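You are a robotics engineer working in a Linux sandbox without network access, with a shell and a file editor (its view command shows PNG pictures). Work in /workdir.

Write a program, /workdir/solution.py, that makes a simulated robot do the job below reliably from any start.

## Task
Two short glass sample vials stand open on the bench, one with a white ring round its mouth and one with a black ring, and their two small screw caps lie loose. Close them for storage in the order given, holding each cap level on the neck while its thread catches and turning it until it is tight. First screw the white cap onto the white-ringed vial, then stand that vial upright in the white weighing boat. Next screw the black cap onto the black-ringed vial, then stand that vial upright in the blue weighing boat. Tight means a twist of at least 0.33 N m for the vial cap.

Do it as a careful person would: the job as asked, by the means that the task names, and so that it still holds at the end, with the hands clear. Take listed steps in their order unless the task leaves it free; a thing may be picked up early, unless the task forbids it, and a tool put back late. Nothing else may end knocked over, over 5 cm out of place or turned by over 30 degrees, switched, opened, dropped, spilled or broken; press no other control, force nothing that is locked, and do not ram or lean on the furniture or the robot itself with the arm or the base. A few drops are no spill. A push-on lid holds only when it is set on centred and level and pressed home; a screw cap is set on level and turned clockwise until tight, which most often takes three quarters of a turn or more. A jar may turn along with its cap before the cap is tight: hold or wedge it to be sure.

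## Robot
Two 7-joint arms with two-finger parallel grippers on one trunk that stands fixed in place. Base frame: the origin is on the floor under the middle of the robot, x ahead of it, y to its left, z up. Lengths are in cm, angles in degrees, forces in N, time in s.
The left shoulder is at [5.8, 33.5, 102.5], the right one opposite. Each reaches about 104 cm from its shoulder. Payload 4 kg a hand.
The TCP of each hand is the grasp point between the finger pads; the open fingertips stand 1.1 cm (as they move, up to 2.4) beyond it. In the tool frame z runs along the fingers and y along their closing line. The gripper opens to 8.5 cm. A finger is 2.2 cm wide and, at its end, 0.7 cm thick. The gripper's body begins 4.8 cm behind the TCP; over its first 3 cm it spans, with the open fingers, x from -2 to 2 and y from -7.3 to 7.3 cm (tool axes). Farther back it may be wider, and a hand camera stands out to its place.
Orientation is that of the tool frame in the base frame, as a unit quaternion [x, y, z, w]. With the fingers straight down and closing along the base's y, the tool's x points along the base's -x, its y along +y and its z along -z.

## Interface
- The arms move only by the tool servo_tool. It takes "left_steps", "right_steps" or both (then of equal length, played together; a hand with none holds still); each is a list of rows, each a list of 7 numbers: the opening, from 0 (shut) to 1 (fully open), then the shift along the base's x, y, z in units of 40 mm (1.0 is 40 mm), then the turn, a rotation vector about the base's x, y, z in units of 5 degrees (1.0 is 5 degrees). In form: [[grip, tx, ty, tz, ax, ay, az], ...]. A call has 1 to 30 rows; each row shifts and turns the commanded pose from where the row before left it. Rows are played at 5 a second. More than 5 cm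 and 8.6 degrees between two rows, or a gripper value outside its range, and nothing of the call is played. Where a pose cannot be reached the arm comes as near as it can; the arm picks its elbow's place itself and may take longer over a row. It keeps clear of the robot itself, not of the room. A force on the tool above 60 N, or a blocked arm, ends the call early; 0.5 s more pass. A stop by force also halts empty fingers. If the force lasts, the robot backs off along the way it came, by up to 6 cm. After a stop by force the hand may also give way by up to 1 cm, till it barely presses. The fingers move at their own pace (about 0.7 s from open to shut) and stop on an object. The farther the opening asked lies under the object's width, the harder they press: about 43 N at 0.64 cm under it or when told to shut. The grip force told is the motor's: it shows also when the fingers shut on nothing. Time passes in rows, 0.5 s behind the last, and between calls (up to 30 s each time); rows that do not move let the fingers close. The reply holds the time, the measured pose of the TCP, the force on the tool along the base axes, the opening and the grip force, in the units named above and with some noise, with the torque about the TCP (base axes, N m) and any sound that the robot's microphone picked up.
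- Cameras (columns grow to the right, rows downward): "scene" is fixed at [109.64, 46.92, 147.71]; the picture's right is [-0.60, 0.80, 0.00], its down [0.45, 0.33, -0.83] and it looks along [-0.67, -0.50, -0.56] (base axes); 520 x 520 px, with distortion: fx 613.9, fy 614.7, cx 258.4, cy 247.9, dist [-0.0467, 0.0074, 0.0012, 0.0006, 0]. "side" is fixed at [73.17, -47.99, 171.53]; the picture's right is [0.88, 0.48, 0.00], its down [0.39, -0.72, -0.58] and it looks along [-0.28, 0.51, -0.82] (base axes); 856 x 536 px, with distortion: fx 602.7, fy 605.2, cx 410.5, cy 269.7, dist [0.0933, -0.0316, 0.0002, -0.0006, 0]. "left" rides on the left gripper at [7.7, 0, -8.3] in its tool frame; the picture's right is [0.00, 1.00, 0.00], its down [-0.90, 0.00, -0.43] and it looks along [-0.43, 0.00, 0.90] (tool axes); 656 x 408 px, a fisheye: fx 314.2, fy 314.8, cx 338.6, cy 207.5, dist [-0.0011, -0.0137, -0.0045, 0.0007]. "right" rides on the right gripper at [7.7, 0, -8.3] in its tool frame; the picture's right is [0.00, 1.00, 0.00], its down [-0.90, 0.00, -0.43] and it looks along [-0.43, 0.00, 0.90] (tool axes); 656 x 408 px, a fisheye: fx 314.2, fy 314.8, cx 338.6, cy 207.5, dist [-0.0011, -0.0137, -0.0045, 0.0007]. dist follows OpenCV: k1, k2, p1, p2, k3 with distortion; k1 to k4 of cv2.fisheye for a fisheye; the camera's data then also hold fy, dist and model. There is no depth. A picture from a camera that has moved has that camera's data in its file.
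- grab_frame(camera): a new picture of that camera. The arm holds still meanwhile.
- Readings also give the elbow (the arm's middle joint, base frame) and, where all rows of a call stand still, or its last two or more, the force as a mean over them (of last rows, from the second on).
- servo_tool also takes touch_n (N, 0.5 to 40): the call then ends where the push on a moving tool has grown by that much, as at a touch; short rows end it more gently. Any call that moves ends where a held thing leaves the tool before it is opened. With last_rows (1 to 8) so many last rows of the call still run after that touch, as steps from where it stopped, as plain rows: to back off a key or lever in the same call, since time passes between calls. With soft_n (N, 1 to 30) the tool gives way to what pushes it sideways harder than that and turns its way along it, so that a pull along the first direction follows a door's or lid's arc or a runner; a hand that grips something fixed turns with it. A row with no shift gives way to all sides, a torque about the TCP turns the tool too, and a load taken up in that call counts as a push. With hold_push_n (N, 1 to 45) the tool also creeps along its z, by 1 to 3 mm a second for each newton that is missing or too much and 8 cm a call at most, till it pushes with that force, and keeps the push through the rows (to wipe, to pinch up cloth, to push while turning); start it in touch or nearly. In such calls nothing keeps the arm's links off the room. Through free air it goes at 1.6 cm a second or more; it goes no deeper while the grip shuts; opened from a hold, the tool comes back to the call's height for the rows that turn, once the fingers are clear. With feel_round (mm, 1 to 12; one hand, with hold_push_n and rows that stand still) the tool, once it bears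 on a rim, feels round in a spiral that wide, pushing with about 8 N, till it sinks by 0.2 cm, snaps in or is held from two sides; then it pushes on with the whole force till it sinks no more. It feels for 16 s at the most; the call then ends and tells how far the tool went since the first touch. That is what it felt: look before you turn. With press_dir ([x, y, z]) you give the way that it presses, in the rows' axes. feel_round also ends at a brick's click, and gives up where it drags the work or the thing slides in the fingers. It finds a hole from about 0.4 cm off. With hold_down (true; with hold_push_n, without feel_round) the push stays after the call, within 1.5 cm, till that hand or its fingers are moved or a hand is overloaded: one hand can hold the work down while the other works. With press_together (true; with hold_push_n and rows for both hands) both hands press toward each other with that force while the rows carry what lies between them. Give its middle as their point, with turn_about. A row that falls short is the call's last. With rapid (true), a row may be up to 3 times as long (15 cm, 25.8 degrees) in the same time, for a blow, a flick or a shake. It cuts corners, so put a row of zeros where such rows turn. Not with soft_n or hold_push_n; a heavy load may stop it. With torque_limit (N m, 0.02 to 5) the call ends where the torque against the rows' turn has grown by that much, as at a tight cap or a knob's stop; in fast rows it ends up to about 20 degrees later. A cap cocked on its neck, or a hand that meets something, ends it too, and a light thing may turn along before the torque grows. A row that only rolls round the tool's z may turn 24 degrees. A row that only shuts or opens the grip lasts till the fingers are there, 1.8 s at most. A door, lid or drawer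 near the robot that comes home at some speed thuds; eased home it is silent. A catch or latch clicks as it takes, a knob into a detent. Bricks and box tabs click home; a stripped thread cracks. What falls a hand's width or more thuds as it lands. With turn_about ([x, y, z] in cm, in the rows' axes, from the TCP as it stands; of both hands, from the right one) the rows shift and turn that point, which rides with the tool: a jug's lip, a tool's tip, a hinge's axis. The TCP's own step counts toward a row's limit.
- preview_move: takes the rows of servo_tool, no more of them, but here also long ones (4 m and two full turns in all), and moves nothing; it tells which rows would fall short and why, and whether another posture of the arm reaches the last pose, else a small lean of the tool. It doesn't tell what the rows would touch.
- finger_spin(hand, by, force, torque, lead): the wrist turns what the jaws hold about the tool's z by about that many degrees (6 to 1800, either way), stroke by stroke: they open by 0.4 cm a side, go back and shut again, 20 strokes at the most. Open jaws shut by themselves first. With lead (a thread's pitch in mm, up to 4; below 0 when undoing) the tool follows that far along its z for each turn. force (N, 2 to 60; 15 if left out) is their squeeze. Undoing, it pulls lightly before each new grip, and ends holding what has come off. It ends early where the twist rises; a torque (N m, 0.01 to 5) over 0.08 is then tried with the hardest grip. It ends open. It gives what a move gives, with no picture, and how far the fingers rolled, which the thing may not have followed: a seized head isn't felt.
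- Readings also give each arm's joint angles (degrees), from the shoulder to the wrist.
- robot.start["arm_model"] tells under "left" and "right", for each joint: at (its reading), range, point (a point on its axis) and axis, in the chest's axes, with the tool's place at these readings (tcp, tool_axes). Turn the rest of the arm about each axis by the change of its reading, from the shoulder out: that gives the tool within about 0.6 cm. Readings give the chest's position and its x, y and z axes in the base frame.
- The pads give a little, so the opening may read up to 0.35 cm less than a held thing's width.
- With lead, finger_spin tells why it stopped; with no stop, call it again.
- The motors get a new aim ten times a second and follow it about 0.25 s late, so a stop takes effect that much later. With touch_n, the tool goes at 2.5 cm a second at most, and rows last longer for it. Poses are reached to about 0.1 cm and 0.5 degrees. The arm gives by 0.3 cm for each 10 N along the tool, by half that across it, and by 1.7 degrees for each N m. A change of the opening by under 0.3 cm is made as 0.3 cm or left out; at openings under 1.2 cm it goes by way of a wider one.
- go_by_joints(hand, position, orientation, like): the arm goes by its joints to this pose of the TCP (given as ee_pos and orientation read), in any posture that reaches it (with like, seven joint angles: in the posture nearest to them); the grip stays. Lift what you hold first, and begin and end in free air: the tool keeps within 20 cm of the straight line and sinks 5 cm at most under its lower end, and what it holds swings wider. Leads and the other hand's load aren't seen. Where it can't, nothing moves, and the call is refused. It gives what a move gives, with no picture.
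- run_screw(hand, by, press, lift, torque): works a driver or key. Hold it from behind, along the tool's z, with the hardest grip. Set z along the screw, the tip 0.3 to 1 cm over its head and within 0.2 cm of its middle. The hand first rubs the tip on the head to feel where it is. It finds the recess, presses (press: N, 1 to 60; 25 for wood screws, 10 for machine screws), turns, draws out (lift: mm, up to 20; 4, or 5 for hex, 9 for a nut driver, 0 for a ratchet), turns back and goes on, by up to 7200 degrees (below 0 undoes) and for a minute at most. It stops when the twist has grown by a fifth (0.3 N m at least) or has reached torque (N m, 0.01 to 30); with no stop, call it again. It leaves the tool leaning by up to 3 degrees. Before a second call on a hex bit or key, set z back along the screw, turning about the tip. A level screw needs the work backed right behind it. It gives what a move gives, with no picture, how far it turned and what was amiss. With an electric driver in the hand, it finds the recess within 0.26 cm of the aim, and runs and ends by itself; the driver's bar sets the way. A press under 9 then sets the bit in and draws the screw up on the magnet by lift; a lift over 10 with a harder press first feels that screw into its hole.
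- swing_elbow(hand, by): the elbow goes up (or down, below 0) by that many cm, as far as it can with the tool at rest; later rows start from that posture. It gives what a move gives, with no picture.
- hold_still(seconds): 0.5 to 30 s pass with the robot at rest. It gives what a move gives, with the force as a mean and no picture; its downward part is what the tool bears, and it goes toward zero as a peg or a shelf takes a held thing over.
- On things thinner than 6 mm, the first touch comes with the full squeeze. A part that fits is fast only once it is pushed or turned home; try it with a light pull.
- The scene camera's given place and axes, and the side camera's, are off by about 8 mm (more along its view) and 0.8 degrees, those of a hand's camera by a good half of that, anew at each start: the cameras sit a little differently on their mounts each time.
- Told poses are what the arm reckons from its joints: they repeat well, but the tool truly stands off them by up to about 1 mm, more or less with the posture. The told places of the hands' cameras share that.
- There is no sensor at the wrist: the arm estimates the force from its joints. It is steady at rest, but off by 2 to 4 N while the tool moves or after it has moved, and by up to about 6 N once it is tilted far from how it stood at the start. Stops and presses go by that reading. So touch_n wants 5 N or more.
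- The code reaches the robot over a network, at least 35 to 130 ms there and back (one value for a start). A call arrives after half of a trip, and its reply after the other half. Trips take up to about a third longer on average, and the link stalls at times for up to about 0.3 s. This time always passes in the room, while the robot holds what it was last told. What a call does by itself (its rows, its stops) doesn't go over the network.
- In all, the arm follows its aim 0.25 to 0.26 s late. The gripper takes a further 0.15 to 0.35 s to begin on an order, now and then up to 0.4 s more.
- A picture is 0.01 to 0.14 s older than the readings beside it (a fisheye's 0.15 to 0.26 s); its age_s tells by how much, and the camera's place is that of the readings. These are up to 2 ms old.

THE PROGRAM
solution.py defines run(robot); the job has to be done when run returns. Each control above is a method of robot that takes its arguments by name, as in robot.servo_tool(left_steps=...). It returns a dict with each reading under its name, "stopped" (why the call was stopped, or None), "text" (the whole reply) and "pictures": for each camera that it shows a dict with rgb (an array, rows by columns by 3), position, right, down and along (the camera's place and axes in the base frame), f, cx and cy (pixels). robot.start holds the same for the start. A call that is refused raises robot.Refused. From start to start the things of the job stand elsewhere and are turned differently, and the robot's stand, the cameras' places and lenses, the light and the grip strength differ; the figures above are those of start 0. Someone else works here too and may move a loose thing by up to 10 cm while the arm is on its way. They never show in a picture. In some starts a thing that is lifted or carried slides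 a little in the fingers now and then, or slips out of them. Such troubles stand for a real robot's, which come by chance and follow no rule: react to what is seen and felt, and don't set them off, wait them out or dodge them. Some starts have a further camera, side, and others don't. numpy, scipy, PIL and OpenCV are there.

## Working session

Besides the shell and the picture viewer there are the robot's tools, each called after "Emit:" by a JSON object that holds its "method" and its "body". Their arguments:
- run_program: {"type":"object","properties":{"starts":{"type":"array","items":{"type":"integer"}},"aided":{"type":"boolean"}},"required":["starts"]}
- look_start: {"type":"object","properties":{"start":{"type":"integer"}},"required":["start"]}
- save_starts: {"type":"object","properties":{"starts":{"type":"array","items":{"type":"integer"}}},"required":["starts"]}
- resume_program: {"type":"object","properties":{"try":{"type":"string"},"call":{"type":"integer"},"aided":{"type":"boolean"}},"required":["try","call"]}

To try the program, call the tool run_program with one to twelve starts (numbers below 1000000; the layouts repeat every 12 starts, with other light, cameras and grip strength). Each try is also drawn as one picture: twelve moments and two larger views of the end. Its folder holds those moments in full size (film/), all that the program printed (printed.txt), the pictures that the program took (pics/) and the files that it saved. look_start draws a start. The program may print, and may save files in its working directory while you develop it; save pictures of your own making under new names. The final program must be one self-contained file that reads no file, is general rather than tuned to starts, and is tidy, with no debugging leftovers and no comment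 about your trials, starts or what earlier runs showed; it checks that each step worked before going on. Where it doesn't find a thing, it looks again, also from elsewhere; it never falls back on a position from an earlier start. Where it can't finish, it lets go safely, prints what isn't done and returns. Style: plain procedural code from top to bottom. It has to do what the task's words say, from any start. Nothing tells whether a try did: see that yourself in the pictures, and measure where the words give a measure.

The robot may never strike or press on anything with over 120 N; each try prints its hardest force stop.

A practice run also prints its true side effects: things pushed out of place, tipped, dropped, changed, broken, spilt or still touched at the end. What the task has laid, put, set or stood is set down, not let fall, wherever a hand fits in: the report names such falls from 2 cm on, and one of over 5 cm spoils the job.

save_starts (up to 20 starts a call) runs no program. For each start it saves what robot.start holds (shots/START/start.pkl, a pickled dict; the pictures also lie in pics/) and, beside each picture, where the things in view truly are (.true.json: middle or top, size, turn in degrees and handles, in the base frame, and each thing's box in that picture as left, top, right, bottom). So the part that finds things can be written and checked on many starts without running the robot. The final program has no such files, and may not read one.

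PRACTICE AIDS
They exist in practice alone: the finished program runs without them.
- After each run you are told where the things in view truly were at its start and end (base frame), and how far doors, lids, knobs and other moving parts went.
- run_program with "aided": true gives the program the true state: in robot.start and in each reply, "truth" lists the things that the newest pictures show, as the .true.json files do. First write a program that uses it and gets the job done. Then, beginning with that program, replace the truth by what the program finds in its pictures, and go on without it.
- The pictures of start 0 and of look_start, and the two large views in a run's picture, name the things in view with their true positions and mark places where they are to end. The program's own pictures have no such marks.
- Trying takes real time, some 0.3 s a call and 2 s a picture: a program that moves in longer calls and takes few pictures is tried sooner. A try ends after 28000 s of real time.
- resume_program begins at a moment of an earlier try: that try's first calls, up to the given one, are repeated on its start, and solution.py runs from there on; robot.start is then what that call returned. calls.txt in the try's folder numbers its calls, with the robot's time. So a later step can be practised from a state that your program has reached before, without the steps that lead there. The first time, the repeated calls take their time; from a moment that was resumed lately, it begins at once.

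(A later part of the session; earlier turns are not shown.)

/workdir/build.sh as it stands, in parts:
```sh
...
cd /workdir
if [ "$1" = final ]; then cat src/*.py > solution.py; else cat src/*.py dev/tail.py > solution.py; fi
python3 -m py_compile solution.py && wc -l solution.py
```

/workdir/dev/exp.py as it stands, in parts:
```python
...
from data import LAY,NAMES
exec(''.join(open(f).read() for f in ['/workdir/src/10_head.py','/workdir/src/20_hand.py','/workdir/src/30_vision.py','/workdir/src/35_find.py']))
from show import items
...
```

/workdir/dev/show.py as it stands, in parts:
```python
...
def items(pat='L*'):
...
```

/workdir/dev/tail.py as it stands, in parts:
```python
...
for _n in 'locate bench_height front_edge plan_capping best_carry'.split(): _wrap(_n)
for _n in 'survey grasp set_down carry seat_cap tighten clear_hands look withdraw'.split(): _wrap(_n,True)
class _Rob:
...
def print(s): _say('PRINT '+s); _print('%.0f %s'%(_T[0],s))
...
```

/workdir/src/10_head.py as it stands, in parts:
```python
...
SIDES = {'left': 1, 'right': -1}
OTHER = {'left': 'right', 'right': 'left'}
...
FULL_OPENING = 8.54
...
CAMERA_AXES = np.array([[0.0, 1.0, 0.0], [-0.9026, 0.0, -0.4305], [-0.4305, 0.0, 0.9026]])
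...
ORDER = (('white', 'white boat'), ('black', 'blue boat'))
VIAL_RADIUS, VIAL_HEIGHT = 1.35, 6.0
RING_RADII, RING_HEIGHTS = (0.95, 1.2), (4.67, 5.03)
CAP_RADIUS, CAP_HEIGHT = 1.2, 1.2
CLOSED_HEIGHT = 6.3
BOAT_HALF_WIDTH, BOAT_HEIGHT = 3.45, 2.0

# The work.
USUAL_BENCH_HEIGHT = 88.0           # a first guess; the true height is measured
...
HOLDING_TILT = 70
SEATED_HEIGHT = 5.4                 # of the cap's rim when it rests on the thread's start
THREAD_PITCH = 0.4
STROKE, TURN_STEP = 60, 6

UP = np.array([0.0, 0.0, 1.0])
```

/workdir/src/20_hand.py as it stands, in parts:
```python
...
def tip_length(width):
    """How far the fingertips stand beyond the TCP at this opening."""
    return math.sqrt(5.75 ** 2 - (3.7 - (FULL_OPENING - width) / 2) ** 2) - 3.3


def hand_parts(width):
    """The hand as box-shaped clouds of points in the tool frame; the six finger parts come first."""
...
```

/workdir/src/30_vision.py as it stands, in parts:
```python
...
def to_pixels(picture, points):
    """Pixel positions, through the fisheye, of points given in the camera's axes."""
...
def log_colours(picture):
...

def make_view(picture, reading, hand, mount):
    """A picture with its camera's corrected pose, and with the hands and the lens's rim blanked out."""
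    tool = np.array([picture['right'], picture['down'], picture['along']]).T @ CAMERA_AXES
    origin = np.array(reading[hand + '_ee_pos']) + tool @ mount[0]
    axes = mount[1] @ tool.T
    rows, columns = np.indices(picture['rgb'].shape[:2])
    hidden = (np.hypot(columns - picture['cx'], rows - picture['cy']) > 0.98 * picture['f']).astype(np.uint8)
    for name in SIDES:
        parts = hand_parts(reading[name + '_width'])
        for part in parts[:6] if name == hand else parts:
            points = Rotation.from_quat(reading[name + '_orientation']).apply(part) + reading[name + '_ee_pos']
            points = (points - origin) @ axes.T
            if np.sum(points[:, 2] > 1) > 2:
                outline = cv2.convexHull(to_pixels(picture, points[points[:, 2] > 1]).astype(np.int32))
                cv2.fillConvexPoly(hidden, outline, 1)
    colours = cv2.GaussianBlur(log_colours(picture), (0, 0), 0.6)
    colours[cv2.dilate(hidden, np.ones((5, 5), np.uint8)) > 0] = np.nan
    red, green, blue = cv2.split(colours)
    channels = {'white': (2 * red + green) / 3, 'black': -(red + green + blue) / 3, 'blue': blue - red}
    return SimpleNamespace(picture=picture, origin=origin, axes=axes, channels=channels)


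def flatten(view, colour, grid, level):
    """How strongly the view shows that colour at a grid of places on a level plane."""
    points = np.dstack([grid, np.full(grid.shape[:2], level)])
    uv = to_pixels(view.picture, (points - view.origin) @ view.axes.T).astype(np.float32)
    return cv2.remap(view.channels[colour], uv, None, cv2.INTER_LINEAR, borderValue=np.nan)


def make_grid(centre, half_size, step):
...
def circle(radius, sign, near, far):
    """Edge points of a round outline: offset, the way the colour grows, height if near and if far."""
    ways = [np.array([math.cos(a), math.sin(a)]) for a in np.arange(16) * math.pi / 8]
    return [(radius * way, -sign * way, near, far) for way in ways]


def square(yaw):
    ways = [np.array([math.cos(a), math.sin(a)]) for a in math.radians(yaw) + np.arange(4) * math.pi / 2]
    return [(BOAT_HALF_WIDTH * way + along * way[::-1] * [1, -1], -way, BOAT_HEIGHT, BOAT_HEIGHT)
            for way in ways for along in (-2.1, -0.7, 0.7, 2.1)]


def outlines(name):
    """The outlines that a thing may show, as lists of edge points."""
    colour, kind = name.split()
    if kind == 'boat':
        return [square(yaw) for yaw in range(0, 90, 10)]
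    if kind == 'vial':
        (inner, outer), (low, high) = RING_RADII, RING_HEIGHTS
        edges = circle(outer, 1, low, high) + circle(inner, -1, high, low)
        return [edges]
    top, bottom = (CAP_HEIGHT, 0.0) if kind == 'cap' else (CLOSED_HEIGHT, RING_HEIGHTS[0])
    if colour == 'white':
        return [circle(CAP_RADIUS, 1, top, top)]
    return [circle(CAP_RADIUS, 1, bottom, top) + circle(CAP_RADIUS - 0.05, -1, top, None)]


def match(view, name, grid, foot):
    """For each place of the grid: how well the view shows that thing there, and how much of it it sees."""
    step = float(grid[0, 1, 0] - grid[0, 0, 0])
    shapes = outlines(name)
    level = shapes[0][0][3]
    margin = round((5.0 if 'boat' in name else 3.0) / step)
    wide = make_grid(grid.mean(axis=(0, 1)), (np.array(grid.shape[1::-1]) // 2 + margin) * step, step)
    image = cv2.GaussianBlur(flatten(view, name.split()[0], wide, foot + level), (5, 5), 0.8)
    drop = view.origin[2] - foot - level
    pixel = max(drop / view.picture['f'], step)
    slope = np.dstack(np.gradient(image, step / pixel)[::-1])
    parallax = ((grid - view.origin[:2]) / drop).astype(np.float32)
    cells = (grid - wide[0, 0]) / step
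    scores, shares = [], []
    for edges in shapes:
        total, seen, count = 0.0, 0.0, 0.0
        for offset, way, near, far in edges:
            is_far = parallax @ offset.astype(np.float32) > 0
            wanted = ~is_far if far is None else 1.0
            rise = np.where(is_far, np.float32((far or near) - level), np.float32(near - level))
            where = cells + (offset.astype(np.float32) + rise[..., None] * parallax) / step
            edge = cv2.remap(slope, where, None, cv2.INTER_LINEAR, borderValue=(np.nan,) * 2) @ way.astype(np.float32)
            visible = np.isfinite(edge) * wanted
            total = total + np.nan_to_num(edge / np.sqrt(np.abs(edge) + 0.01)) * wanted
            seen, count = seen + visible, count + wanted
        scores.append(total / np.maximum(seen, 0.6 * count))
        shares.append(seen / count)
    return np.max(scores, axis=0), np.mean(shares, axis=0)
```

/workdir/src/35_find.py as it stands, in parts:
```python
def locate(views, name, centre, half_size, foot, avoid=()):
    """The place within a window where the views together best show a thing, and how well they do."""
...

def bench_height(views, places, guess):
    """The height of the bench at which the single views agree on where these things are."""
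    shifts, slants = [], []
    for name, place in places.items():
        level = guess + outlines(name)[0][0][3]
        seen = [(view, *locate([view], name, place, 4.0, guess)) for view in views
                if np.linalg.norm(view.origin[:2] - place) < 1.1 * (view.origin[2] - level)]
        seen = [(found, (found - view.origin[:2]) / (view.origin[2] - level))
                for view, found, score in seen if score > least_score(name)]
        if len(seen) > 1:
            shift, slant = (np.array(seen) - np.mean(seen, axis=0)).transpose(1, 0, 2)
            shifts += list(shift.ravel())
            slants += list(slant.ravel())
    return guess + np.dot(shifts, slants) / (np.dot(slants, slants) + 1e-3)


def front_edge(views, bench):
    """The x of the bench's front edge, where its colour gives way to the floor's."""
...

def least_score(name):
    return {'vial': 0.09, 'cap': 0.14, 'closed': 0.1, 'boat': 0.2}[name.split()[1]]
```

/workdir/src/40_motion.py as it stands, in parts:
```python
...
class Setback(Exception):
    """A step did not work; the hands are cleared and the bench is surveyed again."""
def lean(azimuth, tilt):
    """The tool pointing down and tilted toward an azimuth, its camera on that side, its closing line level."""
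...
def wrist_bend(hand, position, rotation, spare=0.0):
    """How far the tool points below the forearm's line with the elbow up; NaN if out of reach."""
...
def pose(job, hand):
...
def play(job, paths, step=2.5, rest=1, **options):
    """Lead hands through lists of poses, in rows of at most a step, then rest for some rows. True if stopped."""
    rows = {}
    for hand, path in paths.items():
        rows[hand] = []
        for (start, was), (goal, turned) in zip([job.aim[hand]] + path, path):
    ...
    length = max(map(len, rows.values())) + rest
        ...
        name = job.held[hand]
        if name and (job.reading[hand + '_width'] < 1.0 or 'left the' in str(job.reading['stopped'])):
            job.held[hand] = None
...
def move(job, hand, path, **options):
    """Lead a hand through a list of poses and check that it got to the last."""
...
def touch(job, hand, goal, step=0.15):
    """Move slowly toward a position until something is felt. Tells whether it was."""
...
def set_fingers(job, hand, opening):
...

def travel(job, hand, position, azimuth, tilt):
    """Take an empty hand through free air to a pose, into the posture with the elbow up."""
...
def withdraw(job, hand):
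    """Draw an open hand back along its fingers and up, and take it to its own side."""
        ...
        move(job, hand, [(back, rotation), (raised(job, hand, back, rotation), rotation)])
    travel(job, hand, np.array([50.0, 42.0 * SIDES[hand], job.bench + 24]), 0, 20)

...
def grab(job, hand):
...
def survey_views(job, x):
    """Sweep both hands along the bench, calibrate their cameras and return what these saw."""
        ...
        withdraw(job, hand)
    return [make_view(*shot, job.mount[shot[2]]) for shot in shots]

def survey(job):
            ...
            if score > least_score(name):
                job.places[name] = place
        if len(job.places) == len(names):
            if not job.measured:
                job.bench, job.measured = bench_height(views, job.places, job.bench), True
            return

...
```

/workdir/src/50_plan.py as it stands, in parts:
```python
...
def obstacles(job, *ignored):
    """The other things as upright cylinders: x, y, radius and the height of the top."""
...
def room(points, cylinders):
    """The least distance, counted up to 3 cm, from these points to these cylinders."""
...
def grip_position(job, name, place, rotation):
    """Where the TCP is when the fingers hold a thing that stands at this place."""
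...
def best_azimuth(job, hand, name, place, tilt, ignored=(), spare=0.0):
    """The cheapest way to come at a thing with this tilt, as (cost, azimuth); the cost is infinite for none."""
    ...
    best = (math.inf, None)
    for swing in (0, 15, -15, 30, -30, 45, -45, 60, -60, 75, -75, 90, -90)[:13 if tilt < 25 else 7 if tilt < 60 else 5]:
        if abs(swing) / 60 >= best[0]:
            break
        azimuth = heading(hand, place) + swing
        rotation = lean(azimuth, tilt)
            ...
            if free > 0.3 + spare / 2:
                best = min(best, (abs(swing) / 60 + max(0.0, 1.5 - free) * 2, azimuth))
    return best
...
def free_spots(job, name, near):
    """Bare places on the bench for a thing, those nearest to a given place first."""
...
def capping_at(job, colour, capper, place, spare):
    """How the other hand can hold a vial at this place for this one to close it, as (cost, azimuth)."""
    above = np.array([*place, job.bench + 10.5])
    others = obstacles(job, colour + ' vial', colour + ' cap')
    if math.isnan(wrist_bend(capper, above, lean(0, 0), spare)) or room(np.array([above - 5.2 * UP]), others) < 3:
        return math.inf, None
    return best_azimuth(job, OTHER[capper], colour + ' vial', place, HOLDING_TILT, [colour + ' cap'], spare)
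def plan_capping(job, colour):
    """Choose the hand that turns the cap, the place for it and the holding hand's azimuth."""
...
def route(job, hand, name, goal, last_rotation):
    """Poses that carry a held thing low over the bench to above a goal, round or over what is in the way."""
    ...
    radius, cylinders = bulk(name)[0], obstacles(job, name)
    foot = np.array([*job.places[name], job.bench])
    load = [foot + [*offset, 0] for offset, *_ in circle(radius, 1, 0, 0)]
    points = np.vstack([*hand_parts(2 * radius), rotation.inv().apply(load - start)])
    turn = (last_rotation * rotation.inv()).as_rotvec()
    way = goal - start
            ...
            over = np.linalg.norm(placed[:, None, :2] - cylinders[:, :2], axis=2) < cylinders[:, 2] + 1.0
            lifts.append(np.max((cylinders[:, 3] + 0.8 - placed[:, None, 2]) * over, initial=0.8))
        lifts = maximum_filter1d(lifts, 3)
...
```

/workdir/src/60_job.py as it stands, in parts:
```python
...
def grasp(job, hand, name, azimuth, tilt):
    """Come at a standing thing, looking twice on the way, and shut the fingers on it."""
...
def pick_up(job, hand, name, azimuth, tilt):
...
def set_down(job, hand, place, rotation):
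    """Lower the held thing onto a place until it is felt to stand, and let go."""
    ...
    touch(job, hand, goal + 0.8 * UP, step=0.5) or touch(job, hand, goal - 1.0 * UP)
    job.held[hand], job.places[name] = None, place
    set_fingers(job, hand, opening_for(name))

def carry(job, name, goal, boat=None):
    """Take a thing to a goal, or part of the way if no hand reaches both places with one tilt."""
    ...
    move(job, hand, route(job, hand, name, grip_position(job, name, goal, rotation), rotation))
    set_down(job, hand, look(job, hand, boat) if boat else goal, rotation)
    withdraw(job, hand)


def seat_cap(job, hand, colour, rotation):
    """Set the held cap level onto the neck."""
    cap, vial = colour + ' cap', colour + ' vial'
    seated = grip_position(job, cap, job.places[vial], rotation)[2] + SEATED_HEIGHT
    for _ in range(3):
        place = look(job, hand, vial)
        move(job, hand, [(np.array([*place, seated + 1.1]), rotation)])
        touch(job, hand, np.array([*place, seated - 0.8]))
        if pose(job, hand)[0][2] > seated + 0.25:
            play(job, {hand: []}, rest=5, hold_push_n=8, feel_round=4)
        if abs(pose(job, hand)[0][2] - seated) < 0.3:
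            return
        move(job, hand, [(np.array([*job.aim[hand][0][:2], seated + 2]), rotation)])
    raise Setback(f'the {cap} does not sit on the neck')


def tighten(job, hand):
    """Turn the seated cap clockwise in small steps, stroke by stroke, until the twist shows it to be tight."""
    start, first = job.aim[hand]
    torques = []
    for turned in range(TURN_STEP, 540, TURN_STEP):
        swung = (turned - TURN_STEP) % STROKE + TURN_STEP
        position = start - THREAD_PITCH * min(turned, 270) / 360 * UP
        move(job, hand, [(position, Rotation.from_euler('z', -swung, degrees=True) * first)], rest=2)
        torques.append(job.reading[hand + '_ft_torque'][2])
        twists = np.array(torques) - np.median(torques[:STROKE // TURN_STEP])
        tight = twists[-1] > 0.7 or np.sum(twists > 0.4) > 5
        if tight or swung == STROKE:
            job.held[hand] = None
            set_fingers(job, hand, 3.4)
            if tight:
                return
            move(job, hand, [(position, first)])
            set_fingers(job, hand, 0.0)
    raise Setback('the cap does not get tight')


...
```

```bash
cd /workdir && python3 tr.py 9 20 74 112 | cut -c1-260 | head -20; grep -h -B1 "first touch" runs/009_start*/trace.txt | sed -E 's/ J\[[^]]*\]//; s/ oT.*!!/ !!/; s/the commanded pose.*//' | cut -c8-220
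```

```text
 74.0 #37 servo l [69.39,22.09,95.04] R(56,0) w2.45 F[0.7,-0.4,-0.2] T0.09 oT-0.33
 76.2 #38 servo{'touch_n': 6} l [69.38,22.09,94.47] R(56,0) w2.45 F[-0.4,-0.3,0.4] T0.1 oT-0.09 !! stopped in row 8 (left hand): touch
 93.8 #39 servo{'hold_push_n': 8, 'feel_round': 4} l [69.29,22.03,93.91] R(56,1) w2.45 F[2.6,1.4,6.3] T0.14 oT-0.3 !! the left tool went since the first touch: [-0.13, -0.09, 0.0]
 93.8 > tighten(left)
 95.0 #40 servo l [69.29,22.05,93.9] R(51,1) w2.45 F[2.2,1.9,7.2] T0.15 oT-0.35
 96.2 #41 servo l [69.28,22.06,93.89] R(45,0) w2.45 F[1.7,1.4,6.9] T0.06 oT-0.45
 97.4 #42 servo l [69.29,22.04,93.89] R(39,0) w2.45 F[0.2,2.6,7.8] T0.14 oT-0.42
 98.6 #43 servo l [69.26,22.05,93.88] R(33,1) w2.45 F[1.9,2.8,7.5] T0.12 oT-0.51
 99.8 #44 servo l [69.29,22.04,93.87] R(27,0) w2.45 F[-0.4,3.1,7.6] T0.15 oT-0.5
 101.0 #45 servo l [69.3,22.1,93.88] R(21,0) w2.45 F[1.3,2.2,8.5] T0.24 oT-0.42
 102.2 #46 servo l [69.3,22.08,93.88] R(15,1) w2.45 F[1.1,1.0,9.1] T0.11 oT-0.48
 103.4 #47 servo l [69.32,22.09,93.87] R(9,0) w2.45 F[0.4,3.6,7.8] T0.12 oT-0.5
 104.7 #48 servo l [69.3,22.09,93.86] R(3,0) w2.45 F[0.7,3.1,8.8] T0.06 oT-0.53
 105.9 #49 servo l [69.3,22.08,93.86] R(-3,1) w2.45 F[1.6,2.2,8.6] T0.21 oT-0.31
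 108.3 #50 servo l [69.33,22.19,93.86] R(-3,1) w3.43 F[-0.9,-1.4,-0.1] T0.05 oT-0.37
 110.9 #51 servo l [69.1,21.75,93.14] R(56,0) w3.43 F[-0.3,-1.8,-1.3] T0.14 oT-0.39
 110.9 PRINT Setback: the left hand cannot reach its place.
 110.9 > clear_hands()
   #38 servo{'touch_n': 6} l [63.58,26.3,94.58] R(76,0) w2.41 F[-0.1,0.7,0.9] T0.09 !! stopped in row 8 (left hand): the force on the tool changed by as much as was asked; 
   #39 servo{'hold_push_n': 8, 'feel_round': 4} l [63.51,26.35,93.99] R(76,0) w2.41 F[0.0,0.0,-0.9] T0.12 !! the left tool went since the first touch: [-0.09, 0.05, -0.57] / stopped in row 5 (left hand): it sank a

   #70 servo{'touch_n': 6} l [64.67,24.93,94.59] R(75,0) w2.44 F[0.0,-0.2,1.6] T0.05 !! stopped in row 7 (left hand): the force on the tool changed by as much as was asked; 
   #71 servo{'hold_push_n': 8, 'feel_round': 4} l [64.8,24.96,93.99] R(75,0) w2.44 F[0.9,1.6,1.4] T-0.02 !! the left tool went since the first touch: [0.12, 0.04, -0.57] / stopped in row 5 (left hand): it sank and

   #98 servo{'touch_n': 6} l [66.76,13.68,94.62] R(68,0) w2.4 F[-0.4,0.1,1.8] T-0.12 !! stopped in row 8 (left hand): the force on the tool changed by as much as was asked; 
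   #99 servo{'hold_push_n': 8, 'feel_round': 4} l [66.92,13.84,94.02] R(68,0) w2.4 F[-0.4,0.2,2.2] T-0.15 !! the left tool went since the first touch: [0.17, 0.16, -0.58] / stopped in row 5 (left hand): it sank an

   #242 servo{'touch_n': 6} r [63.11,-21.71,94.54] R(-14,0) w2.39 F[1.3,-1.6,-0.6] T-0.03 !! stopped in row 7 (right hand): the force on the tool changed by as much as was asked; 
   #243 servo{'hold_push_n': 8, 'feel_round': 4} r [63.15,-21.72,93.98] R(-13,0) w2.39 F[0.0,1.8,7.2] T-0.14 !! the right tool went since the first touch: [-0.01, -0.03, 0.0]

   #262 servo{'touch_n': 6} r [65.19,-7.32,94.51] R(-4,0) w2.4 F[1.2,0.3,4.8] T0.22 !! stopped in row 7 (right hand): the force on the tool changed by as much as was asked; 
   #263 servo{'hold_push_n': 8, 'feel_round': 4} r [65.02,-7.06,93.9] R(-4,1) w2.4 F[1.2,0.1,0.9] T0.22 !! the right tool went since the first touch: [-0.19, 0.23, -0.58] / stopped in row 5 (right hand): it sank a

   #38 servo{'touch_n': 6} l [69.38,22.09,94.47] R(56,0) w2.45 F[-0.4,-0.3,0.4] T0.1 !! stopped in row 8 (left hand): the force on the tool changed by as much as was asked; 
   #39 servo{'hold_push_n': 8, 'feel_round': 4} l [69.29,22.03,93.91] R(56,1) w2.45 F[2.6,1.4,6.3] T0.14 !! the left tool went since the first touch: [-0.13, -0.09, 0.0]

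   #92 servo{'touch_n': 6} l [66.91,11.71,94.52] R(66,0) w2.39 F[0.3,0.7,-0.9] T-0.02 !! stopped in row 8 (left hand): the force on the tool changed by as much as was asked; 
   #93 servo{'hold_push_n': 8, 'feel_round': 4} l [67.27,11.84,93.94] R(67,1) w2.39 F[1.5,1.6,0.4] T-0.04 !! the left tool went since the first touch: [0.34, 0.15, -0.57] / stopped in row 5 (left hand): it sank an

   #38 servo{'touch_n': 6} l [65.4,37.11,94.51] R(80,0) w2.4 F[-0.3,-0.9,3.6] T0.14 !! stopped in row 8 (left hand): the force on the tool changed by as much as was asked; 
   #39 servo{'hold_push_n': 8, 'feel_round': 4} l [65.43,37.31,93.93] R(80,0) w2.4 F[-1.2,-2.6,2.2] T0.06 !! the left tool went since the first touch: [0.01, 0.18, -0.58] / stopped in row 5 (left hand): it sank an
```

```bash
cd /workdir && cp -r src src_v1 && python3 - <<'E'
import re
def sub(f,a,b):
    s=open(f).read(); assert s.count(a)==1,(f,a,s.count(a)); open(f,'w').write(s.replace(a,b))
f='src/10_head.py'
sub(f,"RING_RADII, RING_HEIGHTS = (0.95, 1.2), (4.67, 5.03)","RING_RADII, RING_HEIGHTS = (0.93, 1.21), (4.6, 4.75)")
sub(f,"BOAT_HALF_WIDTH, BOAT_HEIGHT = 3.45, 2.0\n","BOAT_HALF_WIDTH, BOAT_HEIGHT = 3.45, 2.0\nLEAST_SCORES = {'vial': 0.18, 'closed': 0.16, 'cap': 0.27, 'boat': 0.25}\n")
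sub(f,"THREAD_PITCH = 0.4\n","HOVER = 4.5                         # the cap waits this far over its seat, so that the camera sees the whole ring\nTHREAD_PITCH = 0.4\n")
sub('src/20_hand.py',"** 2) - 3.3","** 2) - 3.25")
f='src/30_vision.py'
s=open(f).read()
a=s.index('def make_view'); b=s.index('def flatten')
s=s[:a]+'''def make_view(job, picture, reading, hand):
    """A picture with its camera's corrected pose, and with the hands and the lens's rim blanked out."""
    tool = np.array([picture['right'], picture['down'], picture['along']]).T @ CAMERA_AXES
    origin = np.array(reading[hand + '_ee_pos']) + tool @ job.mount[hand][0]
    axes = job.mount[hand][1] @ tool.T
    rows, columns = np.indices(picture['rgb'].shape[:2])
    hidden = (np.hypot(columns - picture['cx'], rows - picture['cy']) > 0.98 * picture['f']).astype(np.uint8)
    for name in SIDES:
        parts = hand_parts(reading[name + '_width'])
        for part in parts[:6] if name == hand else parts:
            points = Rotation.from_quat(reading[name + '_orientation']).apply(part) + reading[name + '_ee_pos']
            if name != hand:
                points = points[points[:, 2] > job.bench + VIAL_HEIGHT]
            points = (points - origin) @ axes.T
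            if np.sum(points[:, 2] > 1) > 2:
                outline = cv2.convexHull(to_pixels(picture, points[points[:, 2] > 1]).astype(np.int32))
                cv2.fillConvexPoly(hidden, outline, 1)
    colours = cv2.GaussianBlur(log_colours(picture), (0, 0), 0.6)
    colours[cv2.dilate(hidden, np.ones((5, 5), np.uint8)) > 0] = np.nan
    red, green, blue = cv2.split(colours)
    grey = (red + green + blue) / 3
    channels = {'white': grey + 1.3 * (red - blue), 'black': -grey, 'blue': blue - red}
    return SimpleNamespace(picture=picture, origin=origin, axes=axes, channels=channels)


'''+s[b:]
a=s.index('def match')
s=s[:a]+'''def match(view, name, grid, foot):
    """For each place of the grid: how well the view shows that thing there, and how much of it it sees.

    An edge counts by how well it lies along the outline, and only a little by its contrast.
    """
    step = float(grid[0, 1, 0] - grid[0, 0, 0])
    shapes = outlines(name)
    level = shapes[0][0][3]
    margin = round((5.0 if 'boat' in name else 3.0) / step)
    wide = make_grid(grid.mean(axis=(0, 1)), (np.array(grid.shape[1::-1]) // 2 + margin) * step, step)
    image = cv2.GaussianBlur(flatten(view, name.split()[0], wide, foot + level), (5, 5), 0.8)
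    drop = view.origin[2] - foot - level
    pixel = max(drop / view.picture['f'], step)
    slope = np.dstack(np.gradient(image, step / pixel)[::-1]).astype(np.float32)
    slope /= (np.sum(slope ** 2, axis=2, keepdims=True) + 1e-4) ** 0.45
    parallax = ((grid - view.origin[:2]) / drop).astype(np.float32)
    cells = (grid - wide[0, 0]) / step
    scores, shares = [], []
    for edges in shapes:
        total, seen, count = 0.0, 0.0, 0.0
        for offset, way, near, far in edges:
            is_far = parallax @ offset > 0
            wanted = ~is_far if far is None else 1.0
            rise = np.where(is_far, np.float32((far or near) - level), np.float32(near - level))
            where = cells + (offset + rise[..., None] * parallax) / step
            edge = cv2.remap(slope, where, None, cv2.INTER_LINEAR, borderValue=(np.nan,) * 2)
            across, along = edge @ way, edge[..., 0] * way[1] - edge[..., 1] * way[0]
            total = total + np.nan_to_num(across * np.maximum(across, -0.4 * across) * np.sign(across) ** 2
                                          - 0.6 * along ** 2) * wanted
            seen, count = seen + np.isfinite(across) * wanted, count + wanted
        scores.append(total / np.maximum(seen, 0.6 * count))
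        shares.append(seen / count)
    return np.max(scores, axis=0), np.mean(shares, axis=0)


'''
s=s.replace('''np.nan_to_num(across * np.maximum(across, -0.4 * across) * np.sign(across) ** 2
                                          - 0.6 * along ** 2) * wanted''','''np.nan_to_num(across * np.maximum(across, -0.4 * across) - 0.6 * along ** 2) * wanted''')
s=s.replace("ways = [np.array([math.cos(a), math.sin(a)]) for a in np.arange(16) * math.pi / 8]","ways = [np.float32([math.cos(a), math.sin(a)]) for a in np.arange(16) * math.pi / 8]")
s=s.replace("ways = [np.array([math.cos(a), math.sin(a)]) for a in math.radians(yaw)","ways = [np.float32([math.cos(a), math.sin(a)]) for a in math.radians(yaw)")
s=s.replace('''    return [(BOAT_HALF_WIDTH * way + along * way[::-1] * [1, -1], -way, BOAT_HEIGHT, BOAT_HEIGHT)
            for way in ways for along in''','''    return [(BOAT_HALF_WIDTH * way + along * beside, -way, BOAT_HEIGHT, BOAT_HEIGHT)
            for way, beside in zip(ways, ways[1:] + ways[:1]) for along in''')
s=s.replace('''        edges = circle(outer, 1, low, high) + circle(inner, -1, high, low)
        return [edges]''','''        return [circle(outer, 1, low, high) + circle(inner, -1, high, low)]''')
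open(f,'w').write(s)

open('src/35_find.py','w').write('''def locate(views, name, centre, half_size, foot, taken=(), last=None):
    """The place within a window where the views together best show a thing, and how well they do.

    Places taken by other things are passed over; the place where it was last seen is favoured.
    """
    coarse = 0.3 if 'boat' in name else 0.15
    for step, half in ((coarse, half_size), (coarse / 5, 2 * coarse)):
        grid = make_grid(centre, half, step)
        total, weights = 0.0, 0.0
        for view in views:
            score, share = match(view, name, grid, foot)
            slant = np.linalg.norm(grid - view.origin[:2], axis=2) / (view.origin[2] - foot)
            weight = share * np.exp(-slant ** 2) if len(views) > 1 else 6.0
            total, weights = total + weight * score, weights + weight
        score = total / (weights + 0.3)
        for place in taken:
            score[np.linalg.norm(grid - place, axis=2) < 2.0] *= 0.3
        favour = 0.12 * (np.linalg.norm(grid - last, axis=2) < 1.2) if last is not None and step == coarse else 0.0
        best = np.unravel_index(np.argmax(score + favour), score.shape)
        centre = grid[best].astype(float)
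    return centre, float(score[best])


def least_score(name):
    return LEAST_SCORES[name.split()[1]]


'''+(lambda s:s[s.index('def bench_height'):s.index('def least_score')])(open('src/35_find.py').read()))

f='src/40_motion.py'
sub(f,'''        if name and (job.reading[hand + '_width'] < 1.0 or 'left the' in str(job.reading['stopped'])):''','''        if name and job.reading[hand + '_width'] < 1.5:''')
sub(f,'''def travel(job''','''def let_go(job, hand):
    job.held[hand] = None
    if job.opening[hand] == 0:
        set_fingers(job, hand, max(job.reading[hand + '_width'], 2 * CAP_RADIUS) + 1.1)


def travel(job''')
sub(f,'''    travel(job, hand, np.array([50.0, 42.0 * SIDES[hand], job.bench + 24]), 0, 20)''','''    park = np.array([50.0, 42.0 * SIDES[hand], job.bench + 24])
    if np.linalg.norm(position - park) > 3:
        travel(job, hand, park, 0, 20)''')
s=open(f).read()
a=s.index("    return [make_view(*shot, job.mount")
s=s[:a]+'''    return [make_view(job, *shot) for shot in shots]


def find_things(job, views):
    """The places of those boats, vials and loose caps that the views show, and the names of the others."""
    names = [boat for _, boat in ORDER] + [vial_name(job, colour) for colour, _ in ORDER]
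    names += [colour + ' cap' for colour, _ in ORDER if colour not in job.closed]
    found = {}
    for name in names:
        taken = [place for other, place in found.items() if 'boat' not in other]
        place, score = locate(views, name, (job.edge + 17, 0), (17, 46), job.bench, taken, job.places.get(name))
        if score > least_score(name):
            found[name] = place
    return found, [name for name in names if name not in found]


def measure_bench(job, views):
    """Find the bench's height and front edge: roughly by the boats, then finely by all the things."""
    for _ in range(2):
        boats = {boat: locate(views, boat, (72, 0), (26, 48), job.bench)[0] for _, boat in ORDER}
        job.bench = bench_height(views, boats, job.bench)
    job.edge = front_edge(views, job.bench)
    job.bench = bench_height(views, find_things(job, views)[0], job.bench)


def survey(job):
    """Refresh the places of all things, looking from a second line if need be. Returns what was not seen."""
    views = []
    for x in (62.0, 71.0):
        views += survey_views(job, x)
        if job.edge is None:
            measure_bench(job, views)
        found, missing = find_things(job, views)
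        if not missing:
            break
    job.places.update(found)
    return missing


def vial_name(job, colour):
    return colour + (' closed' if colour in job.closed else ' vial')


def look(job, hand, name):
    """Refresh a thing's place with a hand's camera and return it. It must be near where it was thought to be."""
    views = [make_view(job, *grab(job, hand))]
    expected = job.places[name]
    taken = [place for other, place in job.places.items() if other != name and 'boat' not in other + name]
    place, score = locate(views, name, expected, 11.0, job.bench, taken, expected)
    if score < least_score(name):
        raise Setback(f'the {name} is not where it was seen')
    job.places[name] = place
    if np.linalg.norm(place - expected) > 1.5:
        raise Setback(f'the {name} has been moved')
    return place


'''
open(f,'w').write(s)

f='src/50_plan.py'
sub(f,'''    for swing in (0, 15, -15, 30, -30, 45, -45, 60, -60, 75, -75, 90, -90)[:13 if tilt < 25 else 7 if tilt < 60 else 5]:
        if abs(swing) / 60 >= best[0]:
            break
''','''    widest = 90 if tilt < 25 else 45 if tilt < 60 else 30
    wanted = (0, 30, -30)[job.setbacks % 3]         # after a setback, come from another side
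    for cost, swing in sorted((abs(swing - wanted) / 60, swing) for swing in range(-widest, widest + 1, 15)):
        if cost >= best[0]:
            break
''')
sub(f,"(abs(swing) / 60 + max(0.0, 1.5 - free) * 2, azimuth)","(cost + max(0.0, 1.5 - free) * 2, azimuth)")
sub(f,'''    above = np.array([*place, job.bench + 10.5])
    others = obstacles(job, colour + ' vial', colour + ' cap')
    if math.isnan(wrist_bend(capper, above, lean(0, 0), spare)) or room(np.array([above - 5.2 * UP]), others) < 3:
''','''    above = grip_position(job, colour + ' cap', place, lean(0, 0)) + (SEATED_HEIGHT + HOVER) * UP
    neck = np.array([[*place, job.bench + SEATED_HEIGHT]])
    others = obstacles(job, colour + ' vial', colour + ' cap')
    if math.isnan(wrist_bend(capper, above, lean(0, 0), spare - 0.7)) or room(neck, others) < 3:
''')
sub(f,'''    foot = np.array([*job.places[name], job.bench])
    load = [foot + [*offset, 0] for offset, *_ in circle(radius, 1, 0, 0)]
    points = np.vstack([*hand_parts(2 * radius), rotation.inv().apply(load - start)])
''','''    foot = np.array([(*offset, job.bench) for offset, *_ in circle(radius, 1, 0, 0)])
    load = rotation.inv().apply(foot - grip_position(job, name, (0, 0), rotation))
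    points = np.vstack([*hand_parts(2 * radius), load])
''')
sub(f,"(cylinders[:, 3] + 0.8 - placed","(cylinders[:, 3] + 1.2 - placed")

f='src/60_job.py'
s=open(f).read()
a=s.index("    job.held[hand], job.places[name] = None, place")
b=s.index("def carry")
s=s[:a]+'''    job.places[name] = place
    let_go(job, hand)


'''+s[b:]
a=s.index("    set_down(job, hand, look(job, hand, boat)")
s=s[:a]+'''    set_down(job, hand, look(job, hand, boat) if boat else goal, rotation)


def seat_cap(job, hand, colour, rotation):
    """Set the held cap level onto the neck and let it settle there. Returns the position that grips it."""
    cap, vial = colour + ' cap', colour + ' vial'
    height = grip_position(job, cap, job.places[vial], rotation)[2] + SEATED_HEIGHT
    for _ in range(2):
        move(job, hand, [(np.array([*job.places[vial], height + HOVER]), rotation)])
        place = look(job, hand, vial)
        move(job, hand, [(np.array([*place, height + 1.3]), rotation)])
        touch(job, hand, np.array([*place, height - 0.8]))
        if pose(job, hand)[0][2] > height + 0.25:
            play(job, {hand: []}, rest=5, hold_push_n=8, feel_round=4)
        position = pose(job, hand)[0]
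        seated = abs(position[2] - height) < 0.3
        if seated:
            let_go(job, hand)
        play(job, {hand: [(job.aim[hand][0] + 1.5 * UP, rotation)]}, step=0.8, rest=2)
        job.aim[hand] = pose(job, hand)         # a felt push leaves the commanded pose unknown
        if seated:
            return position
    raise Setback(f'the {cap} does not sit on the neck')


def tighten(job, hand, start, rotation):
    """Turn the seated cap clockwise in small steps, stroke by stroke. Tells whether it ran down and got tight."""
    torques = []
    for turned in range(0, 540, STROKE):
        position = start - THREAD_PITCH * min(turned, 270) / 360 * UP
        let_go(job, hand)
        move(job, hand, [(position, rotation)])
        set_fingers(job, hand, 0.0)
        for swung in range(TURN_STEP, STROKE + 1, TURN_STEP):
            pressed = position - (0.05 + THREAD_PITCH * swung / 360) * UP
            move(job, hand, [(pressed, Rotation.from_euler('z', -swung, degrees=True) * rotation)], rest=2)
            torques.append(job.reading[hand + '_ft_torque'][2])
            twists = np.array(torques) - np.median(torques[:2 * STROKE // TURN_STEP])
            if twists[-1] > 0.7 or np.sum(twists > 0.4) > 5 or np.sum(twists > 0.33) > 15:
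                return turned + swung > 150
    return False


def take_cap_off(job, hand, cap):
    """Unscrew a cap that did not go on properly and hold it over the neck."""
    job.reading = job.robot.finger_spin(hand=hand, by=-540, lead=-10 * THREAD_PITCH, force=40, torque=1.0)
    position, rotation = job.aim[hand] = pose(job, hand)
    set_fingers(job, hand, 0.0)
    job.held[hand] = cap
    move(job, hand, [(position + 3 * UP, rotation)], step=0.5)


def close_vial(job, colour):
    """Do the next step toward closing a vial: bring it or its cap within reach, or screw the cap on."""
    vial, cap = colour + ' vial', colour + ' cap'
    capper, place, azimuth = plan_capping(job, colour)
    if np.any(place != job.places[vial]):
        return carry(job, vial, place)
    _, cap_azimuth = best_azimuth(job, capper, cap, job.places[cap], 0)
    if cap_azimuth is None:
        for spot in free_spots(job, cap, job.places[cap]):
            if best_azimuth(job, capper, cap, spot, 0, spare=1.0)[0] < 1:
                return carry(job, cap, spot)
        raise Setback(f'there is no place to pick the {cap} up from')
    holder, rotation = OTHER[capper], lean(azimuth + STROKE / 2, 0)
    pick_up(job, capper, cap, cap_azimuth, 0)
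    foot = grip_position(job, cap, place, rotation)
    move(job, capper, route(job, capper, cap, foot, rotation) + [(foot + (SEATED_HEIGHT + HOVER) * UP, rotation)])
    look(job, capper, vial)
    grasp(job, holder, vial, azimuth, HOLDING_TILT)
    if not tighten(job, capper, seat_cap(job, capper, colour, rotation), rotation):
        take_cap_off(job, capper, cap)
        raise Setback(f'the {cap} did not run down the thread')
    job.closed.add(colour)
    job.places[colour + ' closed'] = job.places.pop(vial)
    del job.places[cap]


def clear_hands(job):
    """Let go of what stands, set down what is still carried, and take the hands out of the way."""
    for hand in sorted(SIDES, key=lambda hand: (bool(job.held[hand]), job.aim[hand][1].apply(UP)[2])):
        name = job.held[hand]
        if name:
            position, rotation = job.aim[hand]
            spots = free_spots(job, name, position[:2])
            spot = next((spot for spot in spots
                         if wrist_bend(hand, grip_position(job, name, spot, rotation) + 6 * UP, rotation) > 10), spots[0])
            move(job, hand, route(job, hand, name, grip_position(job, name, spot, rotation), rotation))
            set_down(job, hand, spot, rotation)
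        let_go(job, hand)
        withdraw(job, hand)


def is_stored(job, colour, boat, missing):
    """Whether the closed vial was seen standing upright in its boat."""
    vial = colour + ' closed'
    return (colour in job.closed and vial not in missing and boat in job.places
            and np.linalg.norm(job.places[vial] - job.places[boat]) < 1.5)


def next_step(job, colour, boat, missing):
    """Do the next thing that this vial needs."""
    for name in (vial_name(job, colour), boat if colour in job.closed else colour + ' cap'):
        if name in missing:
            raise Setback(f'the {name} cannot be found')
    if colour in job.closed:
        carry(job, colour + ' closed', job.places[boat], boat)
    else:
        close_vial(job, colour)


def run(robot):
    job = SimpleNamespace(robot=robot, reading=robot.start, opening=dict.fromkeys(SIDES, FULL_OPENING),
                          held=dict.fromkeys(SIDES), pad_pictures={hand: [] for hand in SIDES}, mount={},
                          bench=USUAL_BENCH_HEIGHT, edge=None, places={}, closed=set(), setbacks=0)
    job.aim = {hand: pose(job, hand) for hand in SIDES}
    left = ORDER
    for step in range(MOST_STEPS + 3):
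        try:
            clear_hands(job)
            if step >= MOST_STEPS or job.setbacks >= MOST_SETBACKS:
                break
            missing = survey(job)
            left = [(colour, boat) for colour, boat in ORDER if not is_stored(job, colour, boat, missing)]
            if not left:
                print('Both vials are closed tight and stand in their boats.')
                break
            next_step(job, *left[0], missing)
            job.setbacks = 0
        except Setback as setback:
            print(f'Setback: {setback}.')
            job.setbacks += 1
    for colour, boat in left:
        closing = '' if colour in job.closed else 'is not closed and '
        print(f'Not done: the {colour}-ringed vial {closing}does not stand in the {boat}.')
'''
open(f,'w').write(s)
sub('src/10_head.py',"STROKE, TURN_STEP = 60, 6\n","STROKE, TURN_STEP = 60, 6\nMOST_STEPS, MOST_SETBACKS = 25, 4   # steps in all, setbacks in a row\n")
sub('dev/tail.py',"'survey grasp set_down carry seat_cap tighten clear_hands look withdraw'","'survey grasp set_down carry seat_cap tighten clear_hands look withdraw take_cap_off'")
E
./build.sh; cat dev/t3.py
```

```text
773 solution.py
import sys,glob,time; sys.path.insert(0,'/workdir/dev')
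from data import LAY,NAMES
exec(''.join(open(f).read() for f in sorted(glob.glob('/workdir/src/*.py'))))
np.set_printoptions(suppress=True,precision=1)
for s in range(12):
    job=SimpleNamespace(bench=86.0,edge=LAY[s][4][0]-13.5,places={n:np.array(p,float) for n,p in zip(NAMES,LAY[s])},closed=set())
    t=time.time(); out=f'{s}:'
    for colour,boat in ORDER:
        vial,cap=colour+' vial',colour+' cap'
        for it in range(4):
            capper,place,az=plan_capping(job,colour)
            if np.any(place!=job.places[vial]):
                c,w=best_carry(job,vial,place); out+=f' mv {job.places[vial]}->{place} {w and (w[0][0],w[1])}'; job.places[vial]=place; continue
            if best_azimuth(job,capper,cap,job.places[cap],0)[1] is None:
                for spot in free_spots(job, cap, job.places[cap]):
                    if best_azimuth(job, capper, cap, spot, 0, spare=1.0)[0] < 1: break
                c,w=best_carry(job,cap,spot); out+=f' cap {job.places[cap]}->{spot} {w and (w[0][0],w[1])}'; job.places[cap]=spot; continue
            out+=f' CAP {capper[0]} swing {az-heading(OTHER[capper],place):.0f}'; break
        del job.places[cap]; job.places[colour+' closed']=job.places.pop(vial)
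        c,w=best_carry(job,colour+' closed',job.places[boat]); out+=f' boat {w and (w[0][0],w[1])} {c:.1f}\n   '; job.places[colour+' closed']=job.places[boat]
    print(out,round(time.time()-t,1))Traceback (most recent call last):
  File "<stdin>", line 113, in <module>
  File "<stdin>", line 113, in <lambda>
ValueError: substring not found
```

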